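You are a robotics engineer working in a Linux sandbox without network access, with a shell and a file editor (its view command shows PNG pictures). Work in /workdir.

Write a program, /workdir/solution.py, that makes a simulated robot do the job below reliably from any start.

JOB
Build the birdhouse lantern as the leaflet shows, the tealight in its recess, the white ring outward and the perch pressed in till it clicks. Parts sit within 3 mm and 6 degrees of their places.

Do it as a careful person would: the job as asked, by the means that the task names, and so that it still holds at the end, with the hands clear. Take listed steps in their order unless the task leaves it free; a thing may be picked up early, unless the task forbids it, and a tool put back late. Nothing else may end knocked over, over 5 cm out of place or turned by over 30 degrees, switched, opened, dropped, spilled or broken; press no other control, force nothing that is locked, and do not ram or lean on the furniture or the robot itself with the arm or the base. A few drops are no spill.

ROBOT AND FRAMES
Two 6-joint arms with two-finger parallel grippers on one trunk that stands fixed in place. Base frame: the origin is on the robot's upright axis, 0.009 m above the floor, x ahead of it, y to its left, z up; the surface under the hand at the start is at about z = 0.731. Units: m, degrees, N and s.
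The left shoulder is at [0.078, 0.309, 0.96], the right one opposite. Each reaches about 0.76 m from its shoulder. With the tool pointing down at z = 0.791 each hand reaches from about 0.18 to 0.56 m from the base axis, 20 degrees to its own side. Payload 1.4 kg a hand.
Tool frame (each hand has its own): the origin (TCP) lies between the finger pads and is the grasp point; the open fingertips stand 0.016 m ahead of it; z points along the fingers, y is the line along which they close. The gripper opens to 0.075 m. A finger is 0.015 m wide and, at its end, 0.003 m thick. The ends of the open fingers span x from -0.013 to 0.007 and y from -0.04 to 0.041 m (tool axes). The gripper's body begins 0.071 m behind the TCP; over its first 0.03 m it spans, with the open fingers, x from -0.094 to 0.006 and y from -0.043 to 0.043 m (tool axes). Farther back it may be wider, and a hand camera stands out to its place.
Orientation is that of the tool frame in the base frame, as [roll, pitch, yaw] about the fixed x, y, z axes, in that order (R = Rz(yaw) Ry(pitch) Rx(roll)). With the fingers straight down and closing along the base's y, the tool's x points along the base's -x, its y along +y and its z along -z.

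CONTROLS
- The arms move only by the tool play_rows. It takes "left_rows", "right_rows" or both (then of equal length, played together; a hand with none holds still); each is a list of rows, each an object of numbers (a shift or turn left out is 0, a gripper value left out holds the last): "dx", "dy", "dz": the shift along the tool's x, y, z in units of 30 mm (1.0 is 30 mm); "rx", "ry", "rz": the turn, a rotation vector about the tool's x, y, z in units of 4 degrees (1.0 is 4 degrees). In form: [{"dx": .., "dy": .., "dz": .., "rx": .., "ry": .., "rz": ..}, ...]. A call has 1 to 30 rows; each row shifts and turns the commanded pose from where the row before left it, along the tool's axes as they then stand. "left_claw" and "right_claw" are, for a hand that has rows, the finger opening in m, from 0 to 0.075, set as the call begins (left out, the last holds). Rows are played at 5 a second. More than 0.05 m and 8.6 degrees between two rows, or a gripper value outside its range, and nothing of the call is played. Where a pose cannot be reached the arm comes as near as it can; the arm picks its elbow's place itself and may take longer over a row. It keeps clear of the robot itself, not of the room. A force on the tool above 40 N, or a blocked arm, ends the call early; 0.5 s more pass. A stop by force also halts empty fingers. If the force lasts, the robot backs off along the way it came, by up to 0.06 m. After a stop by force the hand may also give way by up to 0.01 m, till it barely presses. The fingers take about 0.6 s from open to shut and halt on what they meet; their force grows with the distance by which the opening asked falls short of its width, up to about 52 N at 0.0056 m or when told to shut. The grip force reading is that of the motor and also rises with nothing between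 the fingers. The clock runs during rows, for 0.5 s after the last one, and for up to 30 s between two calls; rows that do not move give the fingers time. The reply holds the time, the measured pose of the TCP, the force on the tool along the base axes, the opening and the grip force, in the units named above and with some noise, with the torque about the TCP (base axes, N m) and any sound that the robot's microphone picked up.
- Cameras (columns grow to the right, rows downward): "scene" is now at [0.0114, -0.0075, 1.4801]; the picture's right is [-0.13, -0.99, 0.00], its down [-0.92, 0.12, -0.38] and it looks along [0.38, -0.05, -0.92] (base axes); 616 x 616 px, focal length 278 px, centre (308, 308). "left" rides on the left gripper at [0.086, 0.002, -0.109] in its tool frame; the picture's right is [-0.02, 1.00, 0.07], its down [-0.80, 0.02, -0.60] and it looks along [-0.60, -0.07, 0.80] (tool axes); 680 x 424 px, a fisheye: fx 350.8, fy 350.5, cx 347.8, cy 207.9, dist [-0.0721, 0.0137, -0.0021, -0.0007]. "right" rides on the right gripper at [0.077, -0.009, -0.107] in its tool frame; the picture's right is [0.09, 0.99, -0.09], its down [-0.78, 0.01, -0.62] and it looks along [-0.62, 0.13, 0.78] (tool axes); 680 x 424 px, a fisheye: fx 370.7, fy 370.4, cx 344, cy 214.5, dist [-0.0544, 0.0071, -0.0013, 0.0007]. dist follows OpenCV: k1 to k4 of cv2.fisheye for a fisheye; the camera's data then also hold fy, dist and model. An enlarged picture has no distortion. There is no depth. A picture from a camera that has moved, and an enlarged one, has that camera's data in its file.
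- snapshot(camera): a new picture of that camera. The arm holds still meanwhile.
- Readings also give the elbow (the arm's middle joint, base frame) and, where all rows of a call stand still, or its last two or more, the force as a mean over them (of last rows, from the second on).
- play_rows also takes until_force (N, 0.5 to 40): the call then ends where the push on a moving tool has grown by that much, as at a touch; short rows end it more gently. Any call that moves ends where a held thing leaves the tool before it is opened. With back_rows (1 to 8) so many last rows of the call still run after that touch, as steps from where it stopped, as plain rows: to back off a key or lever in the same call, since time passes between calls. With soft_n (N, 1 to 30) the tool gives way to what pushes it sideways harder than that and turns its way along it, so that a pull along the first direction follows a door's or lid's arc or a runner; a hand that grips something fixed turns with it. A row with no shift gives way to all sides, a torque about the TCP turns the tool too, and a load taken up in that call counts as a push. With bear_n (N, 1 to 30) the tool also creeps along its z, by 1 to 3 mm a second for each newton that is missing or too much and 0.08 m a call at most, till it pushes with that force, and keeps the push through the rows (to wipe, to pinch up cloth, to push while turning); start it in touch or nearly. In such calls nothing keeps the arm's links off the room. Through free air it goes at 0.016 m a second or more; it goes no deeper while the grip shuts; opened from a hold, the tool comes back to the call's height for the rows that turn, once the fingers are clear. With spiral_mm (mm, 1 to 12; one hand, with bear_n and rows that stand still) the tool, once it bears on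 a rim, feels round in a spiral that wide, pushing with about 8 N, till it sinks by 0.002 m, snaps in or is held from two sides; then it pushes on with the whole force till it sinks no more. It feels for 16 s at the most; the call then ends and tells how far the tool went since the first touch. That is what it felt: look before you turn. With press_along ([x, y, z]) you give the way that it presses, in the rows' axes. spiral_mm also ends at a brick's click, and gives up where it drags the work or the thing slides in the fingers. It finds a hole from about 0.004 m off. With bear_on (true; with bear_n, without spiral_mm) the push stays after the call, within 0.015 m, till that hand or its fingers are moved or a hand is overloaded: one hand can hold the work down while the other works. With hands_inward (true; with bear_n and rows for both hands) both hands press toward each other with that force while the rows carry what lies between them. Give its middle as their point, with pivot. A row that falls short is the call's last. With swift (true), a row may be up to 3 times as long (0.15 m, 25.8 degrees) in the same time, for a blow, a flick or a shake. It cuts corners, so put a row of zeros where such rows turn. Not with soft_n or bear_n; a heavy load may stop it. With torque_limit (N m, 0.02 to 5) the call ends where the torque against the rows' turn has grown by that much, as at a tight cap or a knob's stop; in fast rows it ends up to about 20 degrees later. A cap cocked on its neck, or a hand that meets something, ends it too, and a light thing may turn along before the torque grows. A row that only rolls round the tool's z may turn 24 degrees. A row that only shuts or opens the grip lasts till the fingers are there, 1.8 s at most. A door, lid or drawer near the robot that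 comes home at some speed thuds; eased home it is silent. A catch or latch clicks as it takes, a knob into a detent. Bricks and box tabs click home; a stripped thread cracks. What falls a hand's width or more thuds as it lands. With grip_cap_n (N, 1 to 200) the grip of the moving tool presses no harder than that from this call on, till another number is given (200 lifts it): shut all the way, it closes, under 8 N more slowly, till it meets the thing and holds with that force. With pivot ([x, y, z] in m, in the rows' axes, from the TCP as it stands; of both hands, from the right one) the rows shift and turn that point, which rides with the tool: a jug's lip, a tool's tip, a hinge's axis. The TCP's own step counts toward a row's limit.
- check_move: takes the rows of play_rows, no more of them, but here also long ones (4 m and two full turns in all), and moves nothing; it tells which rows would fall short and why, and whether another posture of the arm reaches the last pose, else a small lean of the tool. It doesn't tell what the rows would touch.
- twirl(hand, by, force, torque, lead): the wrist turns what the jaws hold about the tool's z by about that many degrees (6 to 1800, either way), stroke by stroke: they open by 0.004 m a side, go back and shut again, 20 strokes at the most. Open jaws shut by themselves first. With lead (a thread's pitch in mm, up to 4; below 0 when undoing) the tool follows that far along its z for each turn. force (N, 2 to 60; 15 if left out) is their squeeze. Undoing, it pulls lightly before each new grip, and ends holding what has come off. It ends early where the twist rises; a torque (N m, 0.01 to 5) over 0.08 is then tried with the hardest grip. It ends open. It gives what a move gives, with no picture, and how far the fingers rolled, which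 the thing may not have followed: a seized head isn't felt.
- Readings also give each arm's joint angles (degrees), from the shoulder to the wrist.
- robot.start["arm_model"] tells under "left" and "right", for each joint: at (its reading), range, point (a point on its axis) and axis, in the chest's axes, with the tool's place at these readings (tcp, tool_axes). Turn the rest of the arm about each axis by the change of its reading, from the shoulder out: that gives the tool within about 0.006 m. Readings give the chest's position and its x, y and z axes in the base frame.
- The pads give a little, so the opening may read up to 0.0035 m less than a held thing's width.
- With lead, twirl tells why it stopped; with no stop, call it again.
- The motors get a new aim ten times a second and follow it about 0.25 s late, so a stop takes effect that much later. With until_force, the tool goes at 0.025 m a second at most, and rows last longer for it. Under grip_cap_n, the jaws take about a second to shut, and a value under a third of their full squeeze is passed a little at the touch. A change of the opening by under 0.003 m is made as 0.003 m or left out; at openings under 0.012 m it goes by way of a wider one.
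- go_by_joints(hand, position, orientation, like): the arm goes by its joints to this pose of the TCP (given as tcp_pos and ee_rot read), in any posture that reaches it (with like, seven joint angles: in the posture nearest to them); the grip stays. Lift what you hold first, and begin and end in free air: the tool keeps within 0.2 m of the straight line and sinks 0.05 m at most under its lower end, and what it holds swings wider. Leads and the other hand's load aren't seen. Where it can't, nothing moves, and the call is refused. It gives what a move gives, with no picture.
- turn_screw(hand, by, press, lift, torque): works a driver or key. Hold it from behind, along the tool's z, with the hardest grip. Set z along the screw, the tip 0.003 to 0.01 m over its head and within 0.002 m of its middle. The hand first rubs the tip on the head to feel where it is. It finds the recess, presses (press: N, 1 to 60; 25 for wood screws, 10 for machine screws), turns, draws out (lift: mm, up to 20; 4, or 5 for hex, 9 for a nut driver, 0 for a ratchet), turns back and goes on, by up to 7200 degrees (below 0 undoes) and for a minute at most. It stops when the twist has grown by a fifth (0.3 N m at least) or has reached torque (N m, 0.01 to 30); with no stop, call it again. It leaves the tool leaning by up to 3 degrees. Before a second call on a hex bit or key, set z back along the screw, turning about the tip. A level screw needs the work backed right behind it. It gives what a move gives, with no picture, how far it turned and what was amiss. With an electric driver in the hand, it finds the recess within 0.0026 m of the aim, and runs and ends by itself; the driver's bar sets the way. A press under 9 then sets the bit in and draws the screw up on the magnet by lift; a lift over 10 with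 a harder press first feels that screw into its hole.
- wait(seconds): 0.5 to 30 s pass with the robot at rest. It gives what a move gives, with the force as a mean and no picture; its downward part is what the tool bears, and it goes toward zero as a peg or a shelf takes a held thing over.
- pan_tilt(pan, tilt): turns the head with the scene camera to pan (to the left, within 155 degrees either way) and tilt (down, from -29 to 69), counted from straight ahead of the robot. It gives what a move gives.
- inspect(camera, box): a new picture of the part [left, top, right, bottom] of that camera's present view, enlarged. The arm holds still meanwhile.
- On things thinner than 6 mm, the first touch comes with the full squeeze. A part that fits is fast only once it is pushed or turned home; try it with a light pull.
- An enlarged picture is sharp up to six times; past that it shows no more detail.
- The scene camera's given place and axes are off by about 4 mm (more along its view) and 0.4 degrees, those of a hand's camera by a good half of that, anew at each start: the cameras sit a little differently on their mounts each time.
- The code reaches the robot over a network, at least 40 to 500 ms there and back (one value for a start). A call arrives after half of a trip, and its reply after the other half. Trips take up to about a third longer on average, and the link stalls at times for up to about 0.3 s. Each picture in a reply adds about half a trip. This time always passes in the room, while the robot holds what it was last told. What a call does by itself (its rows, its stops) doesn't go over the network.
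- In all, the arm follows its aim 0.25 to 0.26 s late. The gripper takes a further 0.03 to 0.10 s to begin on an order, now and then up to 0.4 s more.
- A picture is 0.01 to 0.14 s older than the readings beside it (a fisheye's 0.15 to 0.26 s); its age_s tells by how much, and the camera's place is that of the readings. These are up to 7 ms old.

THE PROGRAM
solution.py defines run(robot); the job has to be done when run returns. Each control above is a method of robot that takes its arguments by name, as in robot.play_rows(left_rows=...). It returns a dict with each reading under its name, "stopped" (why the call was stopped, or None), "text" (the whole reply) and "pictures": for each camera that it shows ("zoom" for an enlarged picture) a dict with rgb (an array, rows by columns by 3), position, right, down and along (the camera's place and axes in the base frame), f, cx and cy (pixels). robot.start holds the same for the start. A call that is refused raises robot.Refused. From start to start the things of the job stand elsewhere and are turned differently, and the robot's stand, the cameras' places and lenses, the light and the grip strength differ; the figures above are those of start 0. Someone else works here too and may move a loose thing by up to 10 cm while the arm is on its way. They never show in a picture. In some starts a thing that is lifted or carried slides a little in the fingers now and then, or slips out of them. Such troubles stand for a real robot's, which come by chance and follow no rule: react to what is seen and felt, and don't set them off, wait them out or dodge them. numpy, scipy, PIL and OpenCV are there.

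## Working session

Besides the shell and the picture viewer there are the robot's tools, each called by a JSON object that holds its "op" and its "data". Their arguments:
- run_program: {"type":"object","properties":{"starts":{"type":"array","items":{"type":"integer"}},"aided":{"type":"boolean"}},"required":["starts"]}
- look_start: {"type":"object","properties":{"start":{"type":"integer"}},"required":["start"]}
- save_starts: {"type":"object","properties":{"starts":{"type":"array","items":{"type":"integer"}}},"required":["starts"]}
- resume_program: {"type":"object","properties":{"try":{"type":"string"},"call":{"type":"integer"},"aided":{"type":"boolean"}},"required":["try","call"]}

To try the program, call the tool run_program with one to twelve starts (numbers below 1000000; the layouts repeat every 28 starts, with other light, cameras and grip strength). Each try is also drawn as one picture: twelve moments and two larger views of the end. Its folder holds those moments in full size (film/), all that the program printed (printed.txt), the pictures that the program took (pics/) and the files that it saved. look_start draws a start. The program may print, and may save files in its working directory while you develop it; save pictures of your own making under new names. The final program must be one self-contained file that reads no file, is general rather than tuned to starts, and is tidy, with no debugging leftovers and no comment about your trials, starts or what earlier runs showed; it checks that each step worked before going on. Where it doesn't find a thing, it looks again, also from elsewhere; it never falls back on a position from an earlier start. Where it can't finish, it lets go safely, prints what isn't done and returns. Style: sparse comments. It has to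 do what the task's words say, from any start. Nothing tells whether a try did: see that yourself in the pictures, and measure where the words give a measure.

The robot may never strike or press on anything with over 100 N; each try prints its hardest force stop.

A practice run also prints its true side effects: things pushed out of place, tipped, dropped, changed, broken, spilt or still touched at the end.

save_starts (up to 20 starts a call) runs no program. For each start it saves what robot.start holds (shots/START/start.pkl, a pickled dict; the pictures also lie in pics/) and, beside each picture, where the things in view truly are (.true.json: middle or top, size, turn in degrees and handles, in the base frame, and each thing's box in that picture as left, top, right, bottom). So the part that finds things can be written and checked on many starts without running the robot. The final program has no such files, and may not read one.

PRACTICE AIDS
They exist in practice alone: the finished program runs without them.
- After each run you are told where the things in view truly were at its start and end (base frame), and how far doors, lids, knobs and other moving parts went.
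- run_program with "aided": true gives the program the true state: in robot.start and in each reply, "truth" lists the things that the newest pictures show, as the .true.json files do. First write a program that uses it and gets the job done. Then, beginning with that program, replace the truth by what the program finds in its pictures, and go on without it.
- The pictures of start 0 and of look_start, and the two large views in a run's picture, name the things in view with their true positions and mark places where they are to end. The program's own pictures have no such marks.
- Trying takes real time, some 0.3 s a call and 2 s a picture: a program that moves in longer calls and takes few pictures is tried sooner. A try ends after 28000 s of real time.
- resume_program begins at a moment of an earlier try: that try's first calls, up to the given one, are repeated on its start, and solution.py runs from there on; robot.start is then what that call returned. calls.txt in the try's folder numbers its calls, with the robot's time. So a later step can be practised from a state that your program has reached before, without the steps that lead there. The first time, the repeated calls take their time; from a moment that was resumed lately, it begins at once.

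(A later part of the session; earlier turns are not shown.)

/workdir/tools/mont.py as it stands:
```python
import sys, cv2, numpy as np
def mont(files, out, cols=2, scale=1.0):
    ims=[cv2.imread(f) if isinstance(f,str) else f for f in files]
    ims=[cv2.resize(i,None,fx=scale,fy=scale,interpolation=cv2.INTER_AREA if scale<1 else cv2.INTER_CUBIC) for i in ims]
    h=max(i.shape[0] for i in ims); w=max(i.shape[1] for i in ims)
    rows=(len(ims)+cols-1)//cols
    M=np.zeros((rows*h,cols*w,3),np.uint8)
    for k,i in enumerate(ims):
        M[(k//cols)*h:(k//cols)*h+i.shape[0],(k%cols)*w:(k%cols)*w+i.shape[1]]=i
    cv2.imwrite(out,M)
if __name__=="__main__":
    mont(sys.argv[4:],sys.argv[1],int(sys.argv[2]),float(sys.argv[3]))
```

```bash
cd /workdir && cat src/c_kit.py && cat src/g_site.py
```

```text
# ---------------------------------------------------------------- the kit, at nominal size (mm)

WALLS = ("low wall", "gable wall", "entrance wall")
SIDEWAYS, LENGTHWAYS = np.array([X, Z, -Y]), np.array([Y, Z, X])
SOCKETS = [(50, 42), (-50, 42), (-50, -42), (50, -42)]
RACK_SOCKETS = [(-80, -33), (-80, 33), (-20, -33), (-20, 33)]
RACK_SLOTS = [(-56, -32), (56, -32), (-56, 32), (56, 32)]
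GABLE = [(-44, 0), (44, 0), (44, 93.1), (0, 124), (-44, 93.1)]
POST = [(-10, -10), (10, -10), (10, -2.5), (5.4, -2.5), (5.4, 2.5), (10, 2.5), (10, 10), (2.5, 10), (2.5, 5.4),
        (-2.5, 5.4), (-2.5, 10), (-10, 10)]
SLOPES = [(-75.8, 5.6), (-75.8, 0), (0, 53.1), (75.8, 0), (75.8, 5.6), (0, 58.8)]
BIRD = [(-30.1, 39.6), (-28, 34.3), (-24.5, 27.8), (-19.5, 21.6), (-14, 17.3), (-9, 15.1), (-2.5, 14.2), (4, 14.9), (9, 16.9),
        (14, 20.6), (17.8, 25.8), (20, 32.3), (20.8, 38.3), (19.5, 42.8), (16, 46.3), (11.3, 48), (7, 46.8), (3.6, 43.3),
        (1, 38.6), (-1.5, 35.1), (-5, 33.3), (-10, 32.9), (-16, 33.9), (-22, 36.3), (-27, 39)]
WING = [(-16.3, 28), (-13, 24), (-7.5, 20.7), (-3.5, 19.7), (1.5, 21.6), (7.2, 25.8), (5, 28.2), (-1.5, 30.2), (-13, 29.3)]
FINGER_FACE = [(6.3, -58), (6.3, 12), (4.3, 14), (-1.7, 14), (-9.1, 11.5), (-27.7, -9), (-52.7, -31), (-94, -58)]
FINGER_BACK = [(3.6, -55), (23.9, -55), (6.3, -11), (2.8, 12), (0.2, 14), (0, 12)]
LEAFLET_FACE = np.array([X, [0, 0.5, 0.866], [0, -0.866, 0.5]])


def heart(height):
    t = np.linspace(2 * np.pi, 0, 28, endpoint=False)
    up = 13 * np.cos(t) - 5 * np.cos(2 * t) - 2 * np.cos(3 * t) - np.cos(4 * t)
    return np.c_[16 * np.sin(t) ** 3, up] * 1.06 + (0, height)


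def board(outline, colour=None, half=2.0):
    return Prism(outline, -half, half, colour, SIDEWAYS)


def rod(diameter, sides, low, high, colour=None):
    return Prism(ring(diameter, sides=sides), low, high, colour, LENGTHWAYS)


def finger(side):
    splay = turn(np.array([2.9, 0, -0.25]) * side * DEG)
    return Shape([Prism(FINGER_FACE, *sorted((-0.5 * side, -2.1 * side)), None, SIDEWAYS @ splay.T),
                  Prism(FINGER_BACK, *sorted((4.3 * side, 6.8 * side)), None, [side * Y, Z, side * X])])


SHAPES = {
    "floor": Shape([Prism(oblong(150, 134, 7), 0, 16, "brown")],
                   [Prism(oblong(13.3, 13.3, centre=c), 3.6, 16) for c in SOCKETS] + [Prism(ring(41), 10.5, 16)]),
    "post rack": Shape([Prism(oblong(210, 110, 6), 0, 16)],
                       [Prism(oblong(13.3, 13.3, centre=c), 3.6, 16) for c in RACK_SOCKETS]
                       + [Prism(ring(7.4, (60, 0), 12), 6, 16)]),
    "wall rack": Shape([Prism(oblong(220, 110, 6), 0, 19)], [Prism(oblong(93, 5.5, centre=c), 5, 19) for c in RACK_SLOTS]),
    "tealight": Shape([Prism(ring(38), 0, 18.6, "white"), Prism(ring(7.4, sides=12), 18.6, 32)]),
    "post": Shape([Prism(POST, 0, 80), Prism(oblong(11.6, 11.6), -11, 0)]),
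    "low wall": Shape([board(oblong(72.4, 80, centre=(0, 40)), "teal")], [board(heart(48))]),
    "gable wall": Shape([board(GABLE, "green")], [board(heart(68))]),
    "entrance wall": Shape([board(GABLE, "yellow")], [board(ring(28.4, (0, 72))), board(ring(6.2, (0, 40), 12))]),
    "perch": Shape([rod(5.45, 12, 0, 6.3), rod(3.6, 12, 6.3, 7.3), rod(16.3, 6, -3.5, -0.55, "red"), rod(15.2, 6, -4.1, 0, "red"),
                    rod(8.2, 12, -24, -4.1), rod(16.15, 6, -39.6, -24.6, "red"), rod(14.9, 6, -40.2, -24, "red")]),
    "roof": Shape([board(SLOPES, "red", 61.8), Prism(oblong(16, 125.8), 53.8, 74.2, "white")],
                  [Prism(ring(7, sides=12), 62, 74.2)]),
    "bird": Shape([board(BIRD, "blue", 6.3), board(WING, None, 6.6), board([(20, 36), (26.3, 38.2), (20, 40.6)], None, 2.5),
                   Prism(ring(6, sides=12), 0, 11), Prism(ring(13, sides=12), 11, 16)]),
    "leaflet": Shape([Prism(oblong(440, 322, centre=(0, 161)), -3, 0, "white", LEAFLET_FACE)],
                     [Prism(oblong(420, 139, centre=(0, up)), -0.5, 0, None, LEAFLET_FACE) for up in (80, 219)]),
    "plate": Shape([Prism(oblong(320, 874), 790, 861), Prism(oblong(80, 80, centre=(-30, 0)), 861, 1400),
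                    *(Prism(ring(90, (60, y), 8), 861, 920) for y in (300, -300))]),
    "finger": finger(1),
    "thumb": finger(-1),
    "palm": Shape([Prism(oblong(100, 90, centre=(-44, 0)), -88, -57), Prism(ring(60, (-44, 0), 12), -195, -88),
                   Prism(oblong(30, 36, centre=(-80, 0)), -112, -88), Prism(oblong(90, 18, centre=(30, 0)), -128, -112),
                   Prism(oblong(36, 44, centre=(96, 0)), -144, -112)]),
}
SYMMETRY = {"floor": 180, "roof": 180, "gable wall": 180, "low wall": 180, "post rack": 180, "tealight": 15}


def spot(x, y, z, yaw, scale):
    return upright(np.array([x, y, z]) * scale / 1000, yaw * DEG)


# ---------------------------------------------------------------- keeping track of the bench

SEEN, GONE, SLOT_PLAY = 0.42, 0.3, 5.5 * DEG


def leeway(part, factor=1.0):
    """How far a part may have strayed since it was last seen, as a covariance."""
    if part.held:
        return part.doubt([3, 0.4, 3, 0.9, 3.6, 0.9] if factor > 1 else [0.05] * 6, part.parent.T)
    if part.parent is None:
        swing = 0.08 / norm(part.shape.high - part.shape.low)
        return spread_of(part, np.array([1.5, 1.5, 2, *[0.6 + swing] * 3] if part.askew else [1, 1, 0, 0, 0, swing]) * factor)
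    sigmas = {"post": (0.3, 0.3, 0.05, 0.25, 0.25, 2), "tealight": (0.5, 0.5, 0.1, 0.1, 0.1, 0),
              "bird": (0.3, 0.3, 0.2, 1, 1, 2), "perch": (0.3, 0.2, 0.2, 2, 1, 1), "roof": (0.6, 1, 0.4, 0.3, 0.5, 0.7)}
    return part.doubt(np.array(sigmas.get(part.kind, (0.8, 0.3, 0.1, 0.7, 0.1, 0.4))) * factor)


class Site:
    """The robot and what it knows of the bench."""

    def __init__(self, robot):
        self.robot, self.head = robot, View.of(robot.start["pictures"]["scene"])
        self.errors = Errors(self.head.origin)
        self.arms = tuple(Arm(hand, robot, self.errors) for hand in HANDS)
        self.arms[0].other, self.arms[1].other = self.arms[::-1]
        self.level, self.scale = 0.74, 1.0
        self.parts, self.plate, self.leaflets, self.clutter = [], Part("plate", np.eye(4)), [], []
        self.first_survey, self.first_places = None, {}

    @property
    def things(self):
        return [*self.parts, *self.leaflets, self.plate]

    @property
    def standing(self):
        return [thing for thing in self.things if not thing.held]

    def all_of(self, kind):
        return [part for part in self.parts if part.kind == kind]

    def riders(self, body):
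        return [part for part in self.parts if body in part.chain]

    @contextlib.contextmanager
    def without(self, roots):
        """Leaves these things out of account for a while."""
        parts, self.parts = self.parts, [part for part in self.parts if part.chain[-1] not in roots]
        try:
            yield
        finally:
            self.parts = parts

    def on_bench(self, points, margin=0.03):
        """Whether the points lie over the stretch of the bench that the kit was spread on."""
        corners = np.concatenate([part.corners for part in self.first_places.values()])
        return Delaunay((corners[:, None, :2] + ring(margin, sides=4)).reshape(-1, 2)).find_simplex(points[..., :2]) >= 0

    def rescale(self, factor):
        eye = self.head.origin
        for part in (*self.parts, *self.leaflets, *self.first_places.values()):
            if part.held:
                part.put(shifted(part.T, (part.origin - part.parent.lens.origin) * (factor - 1)))
                part.scale *= factor
            else:
                part.rescale(factor, eye)
        self.level, self.scale = eye[2] + (self.level - eye[2]) * factor, self.scale * factor

    def enlarge(self, arm, box):
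        """An enlarged picture from the arm's camera, or with no arm from the scene camera."""
        picture = self.robot.inspect(camera=arm.hand if arm else "scene", box=[int(v) for v in box])["pictures"]["zoom"]
        return arm.mounted(picture) if arm else View.of(picture)

    def picture(self, arm, points, focus=()):
        """An enlarged picture of the points, as far as they are near those of the focus."""
        lens = arm.lens if arm else self.head
        uv = np.clip(lens.project(points), 0, lens.size)
        if len(focus):
            inner = lens.project(focus)
            uv = np.clip(uv, inner.min(0) - 90, inner.max(0) + 90)
        half = np.clip(np.ptp(uv, axis=0).max() / 2 + (36 if arm else 7), lens.size[0] / 12, lens.size[1] / 2)
        middle = np.clip((uv.min(0) + uv.max(0)) / 2, half, lens.size - half)
        return self.enlarge(arm, np.r_[middle - half, middle + half])

    def calibrate(self, arm):
        """Finds how the hand's camera truly sits, from its view of the fingers."""
        tracks = []
        for opening in (0.02, WIDE_OPEN):
            arm.grip(opening)
            view = self.picture(arm, apply(arm.T, grid([0], (-0.05, 0.05), (-0.01, 0.02))))
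            view = View(np.uint8(np.sqrt(view.rgb * 255.0)), view.seat, view.f, view.centre, None, view.parent)
            tracks += [Track(view, part, [part]) for part in hand_parts(arm.opening, arm)[:2]]
        fit(tracks, {arm.mount: arm.mount.doubt([2, 2, 3, 0.25, 0.25, 0.25], arm.lens.T)}, (2, 2, 1.5, 1, 0.6, 0.3, 0.2))

    def tracks(self, view, parts):
        blockers = [*self.things, *self.arms]
        return [t for part in parts if len((t := Track(view, part, blockers)).edges)]

    def look(self, parts, arms, scene=True, unsure=(), touching=False):
        """Fits the parts and the arms' poses to new pictures. Gives each part's likeness, if it is in sight.

        The parts in unsure are searched for some millimetres around; the others show where the cameras are.
        The poses of arms that are touching something hold only till they are next reckoned.
        """
        views = []
        for arm in [None] * scene + list(arms):
            tracks = self.tracks(arm.lens if arm else self.head, parts)
            if sum(t.extent for t in tracks) > (0.02 if arm else 0.07):
                points = [t.part.place(t.edges[:, 0]) for t in tracks]
                focus = [p for t, own in zip(tracks, points) if t.part in unsure for p in own]
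                views.append(self.picture(arm, np.concatenate(points), focus))
        return self.study(views, parts, unsure, touching)

    def reckon(self):
        for arm in self.arms:
            arm.reckon()

    def study(self, views, parts, unsure, touching=False):
        for part in parts:
            if part.home is not None:
                part.seat = nudged(part.home, gap(part.home, part.seat) / 2)
        before = self.errors.expect(self.arms)
        play = block_diag(*(arm.backlash() * (touching and arm.squeezing) for arm in self.arms))
        doubts = {self.arms: before + play} | {part: leeway(part, 3 if part in unsure else 1) for part in parts}
        focus = pose(np.mean([part.middle for part in parts], 0))
        doubts |= {view: view.doubt([0.2, 0.2, 2, 0.3, 0.3, 0], focus) for view in views if not view.parent}
        homes = {body: body.seat for body in (*self.arms, *parts, *views)}
        if unsure and parts[0].held and views[1:]:
            self.seek(parts[0], [view for view in views if parts[0].parent in view.chain], doubts[parts[0]])
        views = [view for view in views if self.register(view, parts, unsure, doubts, homes)]
        for part in unsure:
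            self.seek(part, views, doubts[part])
        tracks = [t for view in views for t in self.tracks(view, parts)]
        after = fit(tracks, doubts, (1.2, 0.7, 0.4, 0.3), homes | {part: part.seat for part in unsure})[:12, :12]
        likenesses = {part: max(likeness([t]) for t in own) for part in parts
                      if (own := [t for t in tracks if t.part is part and t.extent > 0.02])}
        missed = [part for part in unsure if likenesses.get(part, 1) < SEEN]
        for part in missed:
            part.seat = homes[part]
        if not touching:
            if not missed or max(likenesses.values()) > SURE:
                self.errors.learn(self.arms, before, after)
                self.rescale(self.errors.take_scale())
            self.reckon()
        for part in parts:
            if part.kind in FACINGS and part.home is None and FACINGS[part.kind](part, views, [*self.things, *self.arms]):
                raise Surprise(f"the {part.kind} faces another way")
        return likenesses

    def register(self, view, parts, unsure, doubts, homes):
        """Lines a picture up with the parts that stand still in it. Tells whether it can be used."""
        arm = view.chain[-1] if view.parent else None
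        outside = [t.part for t in self.tracks(view, parts) if arm not in t.part.chain and (arm or not t.part.held)]
        anchors = [p for p in outside if p not in unsure] or [p for p in outside if p is parts[0] and not p.askew]
        if not anchors:
            return True
        body = arm or anchors[0].chain[-1]
        doubt = body.doubt([2, 2, 0, 0, 0, 1], pose(anchors[0].middle))
        if arm:
            k = 6 * self.arms.index(arm)
            doubt = doubt + doubts[self.arms][k:k + 6, k:k + 6]
        for factor in (1, 4):
            search(view, anchors, body, doubt * factor, [*self.things, *self.arms])
            tracks = self.tracks(view, anchors)
            fit(tracks, {body: doubt * factor}, (2, 1.2, 0.7), homes)
            if likeness(tracks) > SEEN:
                return True
            body.seat = homes[body]
        return anchors[0] in unsure

    def seek(self, part, views, doubt):
        """Searches each picture for the part and keeps the pose that suits them all best."""
        starts, trials = [(1, 0, part.seat), (12, 0.1, part.seat)], []
        if part.held:
            starts.append((2, 0.03, part.lodged))
            starts += [(12, 0.18, pose(Z * 0.008, turn(Y * swivel * DEG)) @ shifted(part.seat, -Z * 0.008))
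                       for swivel in (40, -40, 80, -80)]
        elif part.parent and part.parent.kind == "wall rack":
            starts += [(2, 0.03, part.seat @ pose(R=turn(X * (side * SLOT_PLAY - part.T[2, 1])))) for side in (1, 0, -1)]
        for (factor, handicap, home), view in [(starts[0], None), *itertools.product(starts, views)]:
            if factor > 1 and best_first(trials)[0][0] > 0.66:
                break
            part.seat = home
            if view:
                search(view, [part], part, doubt * factor, [*self.things, *self.arms], 100 if factor == 1 else 70)
            tracks = [t for v in views for t in self.tracks(v, [part])]
            fit(tracks, {part: doubt * factor}, (1.5, 0.9, 0.5), {part: home})
            trials.append((likeness(tracks) - handicap, part.seat))
            if all(track.support > 0.87 for track in tracks):
                break
        part.seat = best_first(trials)[0][1]

    def survey(self):
        """New pictures of the whole bench."""
        wide = self.head = View.of(self.robot.snapshot(camera="scene")["pictures"]["scene"])
        corners = wide.centre + grid((-0.6, -0.21, 0.18), (-0.4, -0.01)) * wide.f
        tiles = [self.enlarge(None, np.r_[corner, corner + 0.42 * wide.f]) for corner in corners]
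        return Survey([wide, *tiles], self.level, [*self.leaflets, self.plate, *self.arms])

    def find_kit(self):
        """Finds the parts, with the head turned to either side if need be."""
        pan, tilt = self.robot.start["head pan, tilt"]
        for aside in (14, -14, None):
            survey = self.first_survey = self.survey()
            try:
                self.parts, self.leaflets = survey.kit()
                break
            except Trouble:
                if aside is None:
                    raise
                self.robot.pan_tilt(pan=pan + aside, tilt=tilt)
        self.clutter, self.scale = [Clutter(survey)], self.parts[0].scale
        self.first_places = {part: part.at(part.T) for part in self.parts if not part.parent and not part.lost}

    def recheck(self):
        """Surveys the bench anew. What has gone from its place counts as lost."""
        survey, seated = self.survey(), []
        for root in [part for part in self.parts if not part.parent and not part.lost]:
            riders = [part for part in self.riders(root) if part is not root]
            if survey.follow(root, riders):
                seated += [part for part in riders if part.kind not in ("tealight", "perch")]
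            elif root.kind in RESTS and survey.openness(root) > 0.5:
                root.lose()
                continue
            survey.blockers += [root, *riders]
        for part in seated:
            probe = copy.copy(part)
            if survey.openness(probe) > 0.7 and survey.match(probe, [3, 1, 1, 3, 1, 3]) < GONE:
                survey.blockers.remove(part)
                part.lose()
        return survey

    def glance(self, arm):
        """Surveys of what the arm's camera sees to either side."""
        blockers, (width, height) = [*(thing for thing in self.things if not thing.lost), *self.arms], arm.lens.size
        views = [self.enlarge(arm, (left, 0, left + 0.9 * height, 0.9 * height)) for left in (0, width - 0.9 * height)]
        return [Survey([view], self.level, blockers) for view in views]
```

```bash
cd /workdir && cat tmp/calh.py && cat tools/dev.py && cat tmp/tips.py && cat tools/ed.py
```

```text
exec(open('/workdir/tools/dev.py').read())
def calib_views(d):
    tr=pickle.load(open(d+'/trace.pkl','rb')); calls=sorted(tr); pics=sorted(glob.glob(d+'/pics/*.png'))[10:14]
    cs=[c for c in calls if c>7 and c+1 not in tr and c-1 not in tr][:4]; out={}
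    for c,p,h in zip(cs,pics,('left','left','right','right')):
        v=View.of(loadpic(p)); m=out.setdefault(h,(Body(np.eye(4)),[]))[0]
        out[h][1].append((View(np.uint8(np.sqrt(v.rgb*255.)),inverse(tool_of(tr[c],h))@v.seat,v.f,v.centre,None,m),tr[c][h+'_grip_width']))
    return out
def calib0(m,L):
    ts=[Track(v,p,[p]) for v,o in L for p in hand_parts(o)[:2]]
    fit(ts,{m:m.doubt([2,2,3,.25,.25,.25],L[0][0].T)},(2,2,1.5,1,.6,.3,.2)); return ts
if __name__=='__main__':
    ims=[]
    for d,h in (('066_start323','left'),('065_start298','right'),('066_start325','right')):
        m,L=calib_views('runs/'+d)[h]; ts=calib0(m,L); print(mm(gap(np.eye(4),m.seat)),[round(t.support,2) for t in ts])
        ims+=[overlay(v,hand_parts(o)[:2],size=520) for v,o in L]
    mont(ims[::2]+ims[1::2],'tmp/a.png',3)
import os
os.environ['OPENBLAS_NUM_THREADS']='1'
import sys,glob,pickle,json,os,time
sys.path.insert(0,'/workdir/tools')
from mont import mont
for _f in sorted(glob.glob('/workdir/src/*.py')): exec(compile(open(_f).read(),_f,'exec'))
np.set_printoptions(precision=4,suppress=True,linewidth=200)
def tool_of(r,h):
    return pose(r[h+'_tcp_pos'],Rotation.from_euler('xyz',r[h+'_ee_rot'],degrees=True).as_matrix())
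def loadpic(path):
    d=json.load(open(path.replace('.png','.json'))); d['rgb']=cv2.imread(path)[:,:,::-1].copy(); return d
def rectify(view,T,xr,yr,ppm=5,scale=1.0,grid=10):
    "plane z=0 of T; ranges in nominal mm"
    xs=np.arange(xr[0],xr[1],1/ppm); ys=np.arange(yr[1],yr[0],-1/ppm)
    A,B=np.meshgrid(xs,ys); P=np.stack([A,B,0*A],-1)*scale/1000
    uv=view.project(P@T[:3,:3].T+T[:3,3]).astype('f4')
    im=cv2.remap(view.rgb[:,:,::-1].copy(),uv,None,cv2.INTER_CUBIC); ov=im.copy()
    if grid:
        for x in range(int(np.ceil(xr[0]/grid))*grid,int(xr[1]),grid):
            u=int((x-xr[0])*ppm); cv2.line(ov,(u,0),(u,9999),(255,0,0),1); cv2.putText(ov,str(x),(u+1,12),0,0.4,(255,0,0),1); cv2.putText(im,str(x),(u+1,12),0,0.4,(255,0,0),1)
        for y in range(int(np.ceil(yr[0]/grid))*grid,int(yr[1]),grid):
            v=int((yr[1]-y)*ppm); cv2.line(ov,(0,v),(9999,v),(255,0,0),1); cv2.putText(ov,str(y),(1,v-2),0,0.4,(255,0,0),1); cv2.putText(im,str(y),(1,v-2),0,0.4,(255,0,0),1)
    return cv2.addWeighted(im,0.7,ov,0.3,0)
def overlay(view,parts,blockers=(),zoom=2,crop=False,pad=20,size=None,col=(255,0,255)):
    im=view.rgb[:,:,::-1]; lo=np.zeros(2,int)
    if crop:
        uv=view.project(np.concatenate([p.corners for p in (parts if crop is True else crop)]))
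        lo=np.clip(uv.min(0)-pad,0,view.size-8).astype(int); hi=np.maximum(np.clip(uv.max(0)+pad,0,view.size).astype(int),lo+8); im=im[lo[1]:hi[1],lo[0]:hi[0]]
    if size: zoom=size/max(im.shape[:2])
    im=cv2.resize(np.ascontiguousarray(im),None,fx=zoom,fy=zoom,interpolation=cv2.INTER_CUBIC)
    for p in parts:
        t=Track(view,p,list(parts)+list(blockers))
        if not len(t.edges): continue
        uv,half,n=t.image_edges()
        for a,h in zip(uv,half):
            q=[tuple(int(v) for v in np.round(((a+sg*0.5*h-lo+0.5)*zoom-0.5)*16)) for sg in (1,-1)]
            cv2.line(im,q[0],q[1],col,1,cv2.LINE_AA,4)
    return im
def mm(g): return '[%5.1f %5.1f %5.1f mm %5.2f %5.2f %5.2f d]'%(*(g[:3]*1000),*(g[3:6]/DEG))

def truth_parts(s):
    T=json.load(open(f'/workdir/shots/{s%28}/pics/000_scene.true.json'))['things']
    g=lambda n:[t for t in T if t['name']==n]
    f=g('birdhouse floor')[0]; sc=(f['size'][0]/0.150+f['size'][1]/0.134)/2; z0=f['foot_top_z'][0]
    P={}
    def add(key,shape,c,z,yaw,off=(0,0,0)): P[key]=Part(shape,upright([c[0],c[1],z0+z*sc],yaw*DEG)@pose(np.array(off)*sc),sc)
    add('floor','floor',f['centre'],0,f['yaw'])
    ps=g('corner post'); c=np.array([p['centre'] for p in ps]); d=(c[2]+c[3]-c[0]-c[1])
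    add('post rack','post rack',c.mean(0),0,np.arctan2(d[1],d[0])/DEG,(0.05,0,0))
    for i,p in enumerate(ps): add(f'post {i}','post',p['centre'],0.016,p['yaw']+180)
    ws=g('low wall')+g('gable wall')+g('entrance wall')
    add('wall rack','wall rack',np.mean([w['centre'] for w in ws],0),0,ws[-1]['yaw'],(0,0.0015,0))
    for k,w in zip(('low wall 0','low wall 1','gable wall','entrance wall'),ws): add(k,w['name'],w['centre'],0.005,w['yaw'],(0,0.003*(w['tilt']>92),0))
    t=g('roof')[0]; add('roof','roof',t['centre'],0,t['yaw'])
    t=g('wooden bird')[0]; add('bird','bird',t['centre'],0,t['yaw'],(0.0047,0,0))
    t=g('battery tealight')[0]; add('tealight','tealight',t['centre'],0,0)
    t=g('perch')[0]; add('perch','perch',t['centre'],0.007,t['yaw']+90,(0.0165,0,0))
    return P,sc,z0

def shapefit(make,free,items,iters=(2,1.5,1,.7,.5,.3,.3),minsup=0.4,par=None):
    "make(**par)->{kind:Shape}; items: (list of (view,part,blockers), doubts)"
    import inspect
    par={**{k:float(p.default) for k,p in inspect.signature(make).parameters.items()},**(par or {})}; free=free.split() if free else list(par); n=len(free); p0=dict(par)
    homes=[{b:b.seat for b in D} for _,D in items]
    for sp in iters:
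        base=make(**par); dE={k:[] for k in base}
        for k in free:
            for eps in (0.01,-0.01,0.002):
                alt=make(**{**par,k:par[k]+eps})
                if all(alt[j].edges.shape==base[j].edges.shape and abs(alt[j].edges[:,0]-base[j].edges[:,0]).max()<3e-4 for j in base): break
            else: print('bad',k); alt=base
            for j in base: dE[j].append((alt[j].edges[:,0]-base[j].edges[:,0])/eps)
        key={j:{e.tobytes():i for i,e in enumerate(base[j].edges)} for j in base}
        H=np.eye(n)/2.**2; g=H@np.array([p0[k]-par[k] for k in free]); sups=[]
        for (L,D),hm in zip(items,homes):
            for v,p,b in L: p.shape=base.get(p.kind,p.shape)
            ts=[t for v,p,b in L if len((t:=Track(v,p,[p,*b])).edges)]
            if not ts: sups.append(0); continue
            fit(ts,D,(sp,),hm); sups.append(np.mean([t.support for t in ts]))
            if sups[-1]<minsup: continue
            J=[];A=[]
            for t in ts:
                J.append(np.hstack([t.rates(b) for b in D])); a=np.zeros((len(t.edges),n))
                if t.part.kind in base:
                    idx=[key[t.part.kind][e.tobytes()] for e in t.edges]; f=lambda P:(t.view.project(t.part.place(P))*t.normal).sum(1)
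                    for k in range(n): a[:,k]=(f(t.edges[:,0]+dE[t.part.kind][k][idx]*0.01)-f(t.edges[:,0]))/0.01
                A.append(a)
            J=np.vstack(J);A=np.vstack(A); miss,w=np.hstack([t.misses() for t in ts])
            Hb=np.linalg.inv(block_diag(*D.values()))+J.T@(J*w[:,None]); C=A.T@(J*w[:,None])
            H+=A.T@(A*w[:,None])-C@np.linalg.solve(Hb,C.T); g+=A.T@(w*miss)
        x=np.linalg.solve(H,g)
        for k,name in enumerate(free): par[name]+=np.clip(x[k],-2,2)
    sd=np.sqrt(np.diag(np.linalg.inv(H)))
    print(' '.join('%s=%.2f(%.2f)'%(k,par[k],sd[i]) for i,k in enumerate(free)),np.round(sups,2))
    return par,sups
exec(open('/workdir/exp/hook.py').read())
def rundir(r): return sorted(glob.glob('/workdir/runs/'+(r if 'start' in r else '*_start'+r)))[-1]
def load_look(r,n): return thaw(pickle.load(open(rundir(r)+'/look%03d.pkl'%int(n),'rb')),{})
def load_survey(f,level=None):
    f=rundir(f.replace('runs/','')); s=int(f.split('start')[1]); P,sc,z0=truth_parts(s)
    if os.path.exists(f+'/data.pkl'):
        d=pickle.load(open(f+'/data.pkl','rb')); ps=[d['scene']]+d['tiles']
    else: ps=[loadpic(p) for p in sorted(glob.glob(f+'/pics/*.png'))[3:10]]
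    w,*tiles=[View.of(p) for p in ps]; L=[]
    S=Survey([w,*tiles],level or z0,[Part('plate',np.eye(4))]); S.wide=w
    return S,L,P,sc,s
def look_items(run,ns,kinds,joint=False,least=0.15):
    "items for shapefit from saved looks"
    items=[]
    for n in ns:
        job,(views,parts,unsure,*more)=load_look(run,n); s=job.site; s.study(views,parts,unsure,*more); B=[*s.things,*s.arms]
        if joint:
            for v in views: v.ride(None)
            items.append(([(v,p,B) for v in views for p in parts],{**{v:v.doubt([3,3,3,1,1,1]) for v in views},**{p:leeway(p) for p in parts}})); continue
        for v in views:
            for t in s.tracks(v,[p for p in parts if p.kind in kinds]):
                if t.extent>least:
                    w=View(v.rgb,v.T,v.f,v.centre,v.dist); items.append(([(w,t.part,B)],{w:w.doubt([3,3,3,.4,.4,.4],t.part.T)}))
    return items
exec(open('/workdir/tools/dev.py').read())
import re
ims=[]
for d in sorted(glob.glob('/workdir/runs/06[56]_start*')):
  for k,h in enumerate('lr'):
    for l in list(open(d+'/log.txt'))[::-1]:
        if (m:=re.match(r' L(\d+) c\d+ %s [a-z]{3}\d+\s*$'%h,l)):
            job,(views,*_)=load_look(d.split('/')[-1],m[1]); a=job.site.arms[k]; v=views[0]; hp=hand_parts(a.opening,a)[:2]
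            tip=apply(a.T,np.array([0,a.opening/2,.012])); uv=v.project(tip); r=int(.011*v.density(tip))
            if v.sees(tip,r):
                im=overlay(v,hp,zoom=2); u,w=(uv*2).astype(int); im=cv2.resize(im[w-2*r:w+2*r,u-2*r:u+2*r],(220,220),interpolation=cv2.INTER_AREA)
                cv2.putText(im,d[-3:]+h,(2,14),0,.5,(0,255,0),1); ims.append(im); print(d[-3:]+h,mm(gap(np.eye(4),a.mount.seat))); break
mont(ims,'tmp/a.png',7)
def sub(path, old, new):
    path='/workdir/'+path if not path.startswith('/') else path
    s=open(path).read(); assert s.count(old)==1, (path, old[:80], s.count(old)); open(path,'w').write(s.replace(old,new))

def cut(path,a,b,new):
    s=open('/workdir/'+path).read(); assert s.count(a)==1,(a,s.count(a)); i=s.index(a); j=s.index(b,i); open('/workdir/'+path,'w').write(s[:i]+new+s[j:])
J='src/i_job.py'; P='src/h_plan.py'; S='src/g_site.py'; F='src/f_find.py'; R='src/e_robot.py'
```

```bash
cd /workdir && cat src/e_robot.py && cat src/d_fit.py
```

```text
# ---------------------------------------------------------------- the robot

WIDE_OPEN, FINGERTIP = 0.075, 0.016
HAND_MASS_AT = np.array([-0.03, 0, -0.11])
# sections through a finger: z, how far it reaches along x, its thickness, and a margin (mm)
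FINGER_RIBS = [(16, -5, 3, 0.5), (8, -14, 4, 0.5), (0, -22, 6, 1), (-10, -33, 8, 2), (-20, -44, 13, 2.5), (-30, -57, 18, 3),
               (-42, -86, 24, 3), (-58, -92, 26, 3)]
FINGER_BALLS = [(x, side * y, z, margin) for z, end, back, margin in FINGER_RIBS
                for x in np.linspace(end, 6, 2 + (6 - end) // 24) for side in (1, -1) for y in (0.5, back)]
FINGER_BALLS += [(x, side * y, z, margin) for a, b in zip(FINGER_RIBS, FINGER_RIBS[1:])
                 for z, end, back, margin in np.linspace(a, b, 2 + int(norm(np.subtract(a, b)[:2]) / (4 + 2 * a[3])))[1:-1]
                 for x, y in ((end, 0.5), (6, back)) for side in (1, -1)]
HAND_BALLS = np.array(FINGER_BALLS + [(x, y, -73, 15) for x in (-82, -56, -32, -6) for y in (-32, 0, 32)]
                      + [(-44, 0, z, 31) for z in (-100, -125, -150, -170)] + [(-78, 0, -96, 21), (90, -3, -120, 27)]
                      + [(x, 0, -120, 9) for x in (-5, 12, 29, 46, 63)]) / 1000
FINGERTIPS = HAND_BALLS[:8, :3]


def hand_balls(opening):
    """Middles and radii of balls that cover a hand, in its tool frame."""
    sides = np.sign(HAND_BALLS[:, 1]) * (np.arange(len(HAND_BALLS)) < len(FINGER_BALLS))
    return HAND_BALLS[:, :3] + np.multiply.outer(opening, np.outer(sides, Y / 2)), HAND_BALLS[:, 3]


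def hand_parts(opening, tool=None):
    return [Part(kind, pose(Y * side * opening / 2), 1.0, tool) for kind, side in (("finger", 1), ("thumb", -1), ("palm", 0))]


def limb_balls(hand, T):
    """Middles and radii of balls that cover an arm from its shoulder to its wrist."""
    q = joints_of(hand, T)[0]
    shoulder, elbow, wrist, knuckle = np.moveaxis(arm_points(hand, q), -2, 0)
    across = np.stack([-np.sin(q[..., 0]), np.cos(q[..., 0]), 0 * q[..., 0]], -1)
    motor = np.cross(across, unit(wrist - knuckle))
    crook = elbow + 0.06 * np.cross(unit(wrist - elbow), across)
    middles = [a + (b - a) * t for a, b in ((shoulder, elbow), (crook, wrist)) for t in np.linspace(0, 1, 7)]
    middles += [knuckle + 0.06 * motor, (wrist + knuckle) / 2 + 0.05 * motor]
    return np.stack(middles, -2), np.array([0.048] * 9 + [0.04] * 5 + [0.04, 0.034])


def own_room(hand, T):
    """The free space between an upper arm and its hand's camera or fingers."""
    limbs, outermost = limb_balls(hand, T)[0][..., :7, None, :], apply(T, np.array([(0.09, 0, -0.12), (0, 0, 0)]))
    return norm(limbs - outermost[..., None, :, :]).min((-1, -2)) - 0.064


class Errors:
    """A running estimate of how far the tools truly are from their readings.

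    Shared by the arms: shift, yaw and scale of the scene camera's world. For each arm: joint offsets, play and
    sag under gravity, and a remainder that holds only near the posture of the last look.
    """

    SHARED = [0.007, 0.007, 0.006, 0.5 * DEG, 0.011]
    OWN = np.r_[np.array([0.5, 0.5, 0.5, 1.3, 1.3, 1.3, 0.35, 0.35, 0.35, 1, 1, 3, 3]) * DEG, np.ones(9)]

    def __init__(self, eye):
        self.eye, self.anchors = eye, {hand: np.zeros(6) for hand in HANDS}
        self.covariance = np.diag(np.r_[self.SHARED, self.OWN, self.OWN] ** 2)
        self.state = np.zeros(len(self.covariance))
        self.columns = dict(zip(HANDS, np.split(np.arange(5, len(self.state)), 2)))
        for columns in self.columns.values():
            self.state[columns[6:9]] = 0.9 * DEG

    def kinship(self, hand, read):
        return np.exp(-(norm(joints_of(hand, read)[0] - self.anchors[hand]) / 0.7) ** 2)

    def rates(self, hand, read):
        points, axes = joint_axes(hand, read)
        out = read[:3, 3] - self.eye
        joints = joint_moves(hand, read).T
        levers = (np.cross(apply(read, HAND_MASS_AT) - points, -Z) * axes).sum(1)
        loaded = np.tanh(levers[3:] / (0.02, 0.02, 0.008))
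        remainder = np.c_[joints * np.r_[0.15, 0.1, 0.1, 0.8 - 0.6 * loaded ** 2] * DEG, np.eye(6, 3) * 5e-4]
        J = np.zeros((6, len(self.state)))
        J[:3, :3], J[:, 3], J[:3, 4] = np.eye(3), np.r_[np.cross(Z, out), Z], out
        J[:, self.columns[hand]] = np.c_[joints, joints[:, 3:] * loaded, (joints * levers)[:, 1:5],
                                         remainder * self.kinship(hand, read)]
        return J

    def offset(self, hand, read):
        return self.rates(hand, read) @ self.state

    def expect(self, arms):
        """Moves on to a look from the arms' present postures and gives the joint doubt of their poses."""
        for arm in arms:
            kin, local = self.kinship(arm.hand, arm.read), self.columns[arm.hand][13:]
            self.state[local] *= kin
            self.covariance[local] *= kin
            self.covariance[:, local] *= kin
            self.covariance[local, local] += 1 - 0.7 * kin ** 2
            self.anchors[arm.hand] = joints_of(arm.hand, arm.read)[0]
        J = np.vstack([self.rates(arm.hand, arm.read) for arm in arms])
        return J @ self.covariance @ J.T

    def learn(self, arms, before, after):
        """Takes in the poses that a look gave the arms, and how it narrowed their doubt."""
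        J = np.vstack([self.rates(arm.hand, arm.read) for arm in arms])
        gain = self.covariance @ J.T @ np.linalg.inv(before)
        self.state += gain @ (np.concatenate([gap(arm.read, arm.T) for arm in arms]) - J @ self.state)
        narrowed = self.covariance - gain @ (before - after) @ gain.T
        self.covariance = (narrowed + narrowed.T) / 2

    def take_scale(self):
        """The factor by which the scene camera's world has to grow; it then counts as done."""
        factor, self.state[4] = 1 / (1 + self.state[4]), 0
        return factor


class Arm(Body):
    """One arm. Its pose is the true one of its tool, as far as that is known."""

    def __init__(self, hand, robot, errors):
        super().__init__(np.eye(4))
        self.hand, self.robot, self.errors = hand, robot, errors
        self.load, self.other, self.squeezing = None, None, False
        self.note(robot.start)
        self.aim, self.mount = self.read, Body(np.eye(4), self)
        self.lens = self.mounted(robot.start["pictures"][hand])

    def note(self, reply):
        angles = reply[self.hand + "_ee_rot"]
        self.read = pose(reply[self.hand + "_tcp_pos"], Rotation.from_euler("xyz", angles, degrees=True).as_matrix())
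        self.opening, self.force = reply[self.hand + "_grip_width"], np.array(reply[self.hand + "_wrist_force"])
        self.reckon()

    def reckon(self):
        self.seat = nudged(self.read, self.errors.offset(self.hand, self.read))

    def at(self, T):
        double = copy.copy(self)
        double.seat = T
        return double

    def setting(self, T):
        """The reading at which the tool truly is at T."""
        read = T
        for _ in range(3):
            read = nudged(T, -self.errors.offset(self.hand, read))
        return read

    def mounted(self, picture):
        view = View.of(picture)
        view.seat, view.parent = inverse(self.read) @ view.seat, self.mount
        return view

    def backlash(self):
        """How far a touch may move the tool within the play of its wrist, as a covariance."""
        moves = joint_moves(self.hand, self.read)[3:] * DEG
        return moves.T @ moves

    def hides(self, points, eye):
        middles, radii = limb_balls(self.hand, self.T)
        rays = unit(points - eye)
        along = np.clip(rays @ (middles - eye).T, 0.03, norm(points - eye)[:, None])
        hidden = (norm(eye + along[..., None] * rays[:, None] - middles) < radii).any(1)
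        for part in hand_parts(self.opening, self):
            hidden[~hidden] = part.hides(points[~hidden], eye + 0.02 * rays[~hidden])
        return hidden

    def distance(self, points):
        middles, radii = limb_balls(self.hand, self.T)
        limbs = (norm(points[..., None, :] - middles) - radii).min(-1)
        return np.min([limbs] + [part.distance(points) for part in hand_parts(self.opening, self)], 0)

    def rows(self, aims):
        poses = np.array([self.aim, *aims])
        steps = inverse(poses[:-1]) @ poses[1:]
        return [dict(zip(("dx", "dy", "dz", "rx", "ry", "rz"), map(float, row)))
                for row in np.c_[steps[:, :3, 3] / 0.03, turn_vector(steps[:, :3, :3]) / (4 * DEG)]]

    def play(self, *paths, **options):
        """Sends the commanded pose along a path, and that of the other arm along a second. Gives the last reply."""
        arms = (self, self.other)
        for first in range(0, len(paths[0]), 30):
            legs = {arm: path[first:first + 30] for arm, path in zip(arms, paths)}
            reply = self.robot.play_rows(**{arm.hand + "_rows": arm.rows(leg) for arm, leg in legs.items()}, **options)
            cut = reply["stopped"] or "out of reach" in reply["text"]
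            for arm in arms:
                arm.note(reply)
                if arm in legs:
                    arm.aim = arm.read if cut else legs[arm][-1]
            for arm in arms:
                if arm.load and (arm.opening < 0.001 or arm is self and "left the tool" in str(reply["stopped"])):
                    kind = arm.load.kind
                    arm.load.lose(fall=1.0)
                    raise Trouble(f"the {kind} slipped out of the fingers")
            if cut:
                break
        return reply

    def move(self, T, stride=0.02, **options):
        """Takes the tool straight to T."""
        step = gap(self.read, self.setting(T))
        count = int(max(norm(step[:3]) / stride, norm(step[3:]) / (5 * DEG))) + 1
        return self.play(nudged(self.aim, np.r_[1:count + 1, count][:, None] / count * step), **options)

    def steer(self, T, points=((0, 0, 0),), within=0.0008, tries=3):
        """Moves to T and works against the joints' friction till these points of the tool are in place."""
        for _ in range(tries):
            if self.move(T)["stopped"]:
                raise Trouble(f"the {self.hand} hand met something")
            if norm((apply(self.T, points) - apply(T, points)) * (1, 1, 0.5)).max() < within:
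                break

    def ease(self, *ways):
        """Rocks the tool a little along each of these directions."""
        self.play([shifted(self.aim, way * reach) for way in ways for reach in (0.002, -0.002, 0.0012, -0.0006, 0)])

    def grip(self, opening, force=200):
        self.squeezing = opening == 0
        return self.play([self.aim] * 2, **{self.hand + "_claw": float(np.clip(opening, 0, WIDE_OPEN))}, grip_cap_n=force)


# ---------------------------------------------------------------- fitting shapes to pictures

# hue, its range (degrees), and the least and most saturation
COLOURS = {"red": (2, 16, 0.52, 1), "yellow": (44, 14, 0.62, 1), "green": (94, 28, 0.4, 1), "teal": (158, 32, 0.3, 1),
           "blue": (223, 21, 0.27, 1), "brown": (24, 16, 0.28, 0.66), "white": (0, 180, 0, 0.48)}


def paint_map(rgb, colour):
    hue, reach, pale, full = COLOURS[colour]
    h, s, v = np.moveaxis(cv2.cvtColor(rgb.astype(np.float32) / 255, cv2.COLOR_RGB2HSV), -1, 0)
    if colour == "white":
        return np.clip((full - s) / 0.42, 0, 1) * np.clip((v - 0.35) / 0.55, 0, 1)
    misses = [(abs(wrap(h - hue, 360)) - reach) / 10, (pale - s) / 0.12, (s - full) / 0.12, (0.15 - v) / 0.1]
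    return np.clip(1 - functools.reduce(np.maximum, misses), 0, 1)


def sample(image, uv):
    flat = uv.reshape(len(uv), -1, 2).astype(np.float32)
    values = cv2.remap(image, flat, None, cv2.INTER_LINEAR, borderMode=cv2.BORDER_REPLICATE)
    return values.reshape(uv.shape[:-1] + image.shape[2:])


class Track:
    """The edges of one part that one picture should show."""

    def __init__(self, view, part, blockers=(), most=None):
        self.view, self.part = view, part
        edges = part.shape.edges
        sight = unit(part.local(view.origin) - edges[:, 0])
        along, a, b = np.einsum("ni,nki->kn", sight, unit(edges[:, 1:]))
        sharp = (edges[:, 2] * edges[:, 3]).sum(1) < 0.8
        k = np.flatnonzero(np.where(sharp, np.maximum(a, b) > 0.05, a * b < 0) & (abs(along) < 0.98))
        k = k[view.sees(part.place(edges[k, 0]), 2)]
        if most and len(k):
            run = np.cumsum(norm(edges[k, 1]))
            k = k[np.unique(np.searchsorted(run, np.arange(most) * 0.618 % 1 * run[-1]))]
        for other in blockers:
            k = k[~other.hides(part.place(edges[k, 0]), view.origin)]
        self.edges, self.outline, self.colours = edges[k], (a * b < 0)[k], part.shape.colours[k]
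        self.density = view.density(part.middle)
        self.support, self.extent = 0.0, (2 * norm(edges[k, 1]) * np.sqrt(1 - along[k] ** 2)).sum()

    def image_edges(self):
        """Pixels of the edge pieces, their half lengths, and normals that point off the part."""
        middle, half, a, b = self.edges.transpose(1, 0, 2)
        uv, end, outside = self.view.project(self.part.place([middle, middle + half, middle + 1e-4 * (a + b)]))
        normal = unit(end - uv)[:, ::-1] * (1, -1)
        return uv, end - uv, normal * np.where((normal * (outside - uv)).sum(1) < 0, -1, 1)[:, None]

    def search(self, spread):
        """Looks across each edge piece for changes of colour, about spread (m) to either side."""
        self.spread = max(spread * self.density, 0.8)
        self.uv, half, self.normal = self.image_edges()
        step = max(0.5, self.spread / 6)
        count = int(3 * self.spread / step) + 4
        steps = np.arange(-count, count + 1) * step
        probes = (self.uv[:, None, None] + steps[:, None, None] * self.normal[:, None, None]
                  + np.linspace(-0.7, 0.7, 5)[:, None] * half[:, None, None])
        profile = sample(self.view.colours, probes).mean(2)
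        slope = norm(profile[:, 2:] - profile[:, :-2])
        before, here, after = slope[:, :-2], slope[:, 1:-1], slope[:, 2:]
        peak = (here >= before) & (here > after)
        self.offsets = steps[2:-2] + step / 2 * (after - before) / np.maximum(2 * here - before - after, 1e-6) * peak
        self.strength = peak * here ** 2 / (here ** 2 + 2.5 ** 2) * np.sqrt(np.minimum(here, 30) / 30)
        self.length = np.minimum(norm(half) / self.density / 0.0025, 1)

    def misses(self):
        """How far each piece is from its likeliest edge, and the weight of that."""
        moved = self.view.project(self.part.place(self.edges[:, 0])) - self.uv
        misses = self.offsets - (moved * self.normal).sum(1)[:, None]
        odds = self.strength * np.exp(-0.5 * (misses / self.spread) ** 2)
        self.hits = np.minimum(odds.max(1) / 0.3, 1)
        self.support = np.average(self.hits, weights=self.length)
        share = odds.max(1) / (odds.sum(1) + 0.08)
        weights = share * self.length / (self.spread ** 2 + (4e-4 * self.density) ** 2)
        return misses[np.arange(len(misses)), odds.argmax(1)], weights

    def flow(self, body):
        """How the pieces move in the picture for a step of the body."""
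        sign = (body in self.part.chain) - (body in self.view.chain)
        if not sign:
            return np.zeros((len(self.edges), 2, 6))
        points = self.part.place(self.edges[:, 0])
        moved = self.view.project(points + 1e-5 * np.eye(3)[:, None]) - self.view.project(points)
        pull = sign * moved.transpose(1, 2, 0) / 1e-5
        return np.concatenate([pull, np.cross((points - body.origin)[:, None], pull)], -1)

    def rates(self, body):
        return np.einsum("ni,nij->nj", self.normal, self.flow(body))

    def paint(self):
        """The share of the outline that has the part's own colour just inside it."""
        uv, _, normal = self.image_edges()
        inside = uv - normal * max(1.5, 0.0012 * self.density)
        shares = [np.maximum(paint_map(sample(self.view.rgb, inside[None, k]), colour)[0], 0.75 * (colour == "white"))
                  for colour in COLOURS if (k := self.outline & (self.colours == colour)).any()]
        return np.concatenate(shares).mean() if shares else 1.0


def fit(tracks, doubts, spreads, homes=None):
    """Moves the bodies in doubts till the tracks lie on their pictures' edges; gives their new covariance.

    A key of doubts is a body, or a tuple of bodies that share a covariance. homes holds the seats that the doubts
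    are centred on, where these aren't the present ones.
    """
    bodies = [body for key in doubts for body in (key if isinstance(key, tuple) else [key])]
    homes = [Body((homes or {}).get(b, b.seat), b.parent) for b in bodies]
    H = prior = np.linalg.inv(block_diag(*doubts.values()))
    tracks = [t for t in tracks if len(t.edges)]
    for spread in spreads if tracks else ():
        for track in tracks:
            track.search(spread / 1000)
        J = np.vstack([np.hstack([t.rates(b) for b in bodies]) for t in tracks])
        for _ in range(4):
            miss, weights = np.hstack([t.misses() for t in tracks])
            away = gap(np.array([home.T for home in homes]), np.array([b.T for b in bodies])).ravel()
            H = prior + J.T @ (J * weights[:, None])
            for body, step in zip(bodies, np.linalg.solve(H, J.T @ (weights * miss) - prior @ away).reshape(-1, 6)):
                body.put(nudged(body.T, step))
    return np.linalg.inv(H)


def harmonics(double):
    return [part for wave in (double, double ** 2) for part in (wave.real, wave.imag)]


def edge_field(view):
    """The picture's edge directions, as complex numbers with twice their angle, and how clear they are."""
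    double = sum((cv2.Sobel(plane, -1, 1, 0, scale=1 / 8) + 1j * cv2.Sobel(plane, -1, 0, 1, scale=1 / 8)) ** 2
                 for plane in cv2.split(view.colours))
    power = abs(double)
    return double / (power + 1e-6), power / (power + 3.0 ** 2) * (np.minimum(power, 400) / 400) ** 0.15


class Chart:
    """A picture's edge directions and paints, prepared for sliding outlines over them."""

    def __init__(self, view):
        directions, clarity = edge_field(view)
        layers = itertools.chain((wave * clarity for wave in harmonics(directions)), (paint_map(view.rgb, c) for c in COLOURS))
        self.layers = np.array([np.int8(np.round(127 * cv2.GaussianBlur(layer, (0, 0), 1.2))) for layer in layers])
        self.view, self.padded, self.border, self.spots = view, self.layers, 0, {}

    def slide(self, tracks, reach):
        """How well the tracks agree with the picture at each shift of up to reach pixels."""
        if self.border < 2 * reach:
            self.border = 2 * reach + 8
            self.padded = np.pad(self.layers, ((0, 0), (self.border,) * 2, (self.border,) * 2))
        windows = sliding_window_view(self.padded, (2 * reach + 1,) * 2, (1, 2))
        terms = []
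        for track in tracks:
            uv, _, normal = track.image_edges()
            for layer, weights in enumerate(harmonics((normal @ (1, 1j)) ** 2)):
                terms.append(np.c_[np.full(len(uv), layer), uv, weights / 2])
            for layer, colour in enumerate(COLOURS, 4):
                k = track.outline & (track.colours == colour)
                for side, weight in ((-1.5, 0.6), (2.5, -0.3)) if k.any() else ():
                    terms.append(np.c_[np.full(k.sum(), layer), uv[k] + side * normal[k], np.full(k.sum(), weight)])
        terms = np.concatenate(terms)
        terms = terms[np.all((terms[:, 1:3] > -reach) & (terms[:, 1:3] < self.view.size - 1 + reach), 1)]
        layer, u, v = np.round(terms[:, :3] + np.array([0, 1, 1]) * (self.border - reach)).astype(int).T
        total = np.einsum("n,nij->ij", np.float32(terms[:, 3] / 127), windows[layer, v, u])
        return total / max(sum(len(t.edges) for t in tracks), 30)

    def patches(self, colour, width, count=400):
        """The pixels where the clearest patches of that colour and about that width are."""
        if (colour, width) not in self.spots:
            paint = self.layers[4 + list(COLOURS).index(colour)] / np.float32(127)
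            scores = cv2.GaussianBlur(paint, (0, 0), 0.3 * width) - 0.9 * cv2.GaussianBlur(paint, (0, 0), 0.7 * width)
            v, u = np.nonzero((scores >= cv2.dilate(scores, np.ones((7, 7), np.uint8))) & (scores > 0.03))
            self.spots[colour, width] = np.c_[u, v][np.argsort(-scores[v, u])[:count]]
        return self.spots[colour, width]


@functools.lru_cache(5)
def chart_of(view, factor):
    return Chart(view.shrunk(factor))


def search(view, parts, body, doubt, blockers=(), span=100):
    """Tries the poses of body that its doubt allows, with the parts about span pixels wide; gives the best score."""
    corners = np.concatenate([p.corners for p in parts])
    width = norm(np.ptp(corners, axis=0)) * 0.75 * view.density(corners.mean(0))
    factor = min(2 ** (round(2 * np.log2(span / width)) / 2), 1)
    chart, home = chart_of(view, factor), body.T
    tracks = [t for p in parts if len((t := Track(chart.view, p, blockers, 30 + 60 // len(parts))).edges)]
    if sum(len(t.edges) for t in tracks) < 6:
        return 0.0
    root = np.linalg.cholesky(doubt)
    flow = np.concatenate([t.flow(body) for t in tracks]) @ root
    shift = flow.mean(0)
    gain = shift.T @ np.linalg.inv(shift @ shift.T + 0.3 * np.eye(2))
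    _, sizes, modes = np.linalg.svd((flow @ (np.eye(6) - gain @ shift)).reshape(-1, 6), full_matrices=False)
    counts = np.round(1.25 * sizes / np.sqrt(len(flow))).astype(int)
    trials = grid(*(np.arange(-n, n + 1) * 2.5 / (n + 0.5) for n in counts))
    reach = int(3 * np.linalg.norm(shift, 2)) + 2
    offsets = grid(*[np.arange(-reach, reach + 1)] * 2)[:, ::-1] @ gain.T
    results = []
    for trial in trials[norm(trials) < 2.6] @ modes @ (np.eye(6) - gain @ shift):
        body.put(nudged(home, root @ trial))
        scores = chart.slide(tracks, reach).ravel() - 0.003 * (norm(offsets) ** 2 + trial @ trial)
        results.append((scores.max(), trial + offsets[scores.argmax()]))
    score, step = max(results, key=lambda result: result[0])
    body.put(nudged(home, root @ step))
    return score
```

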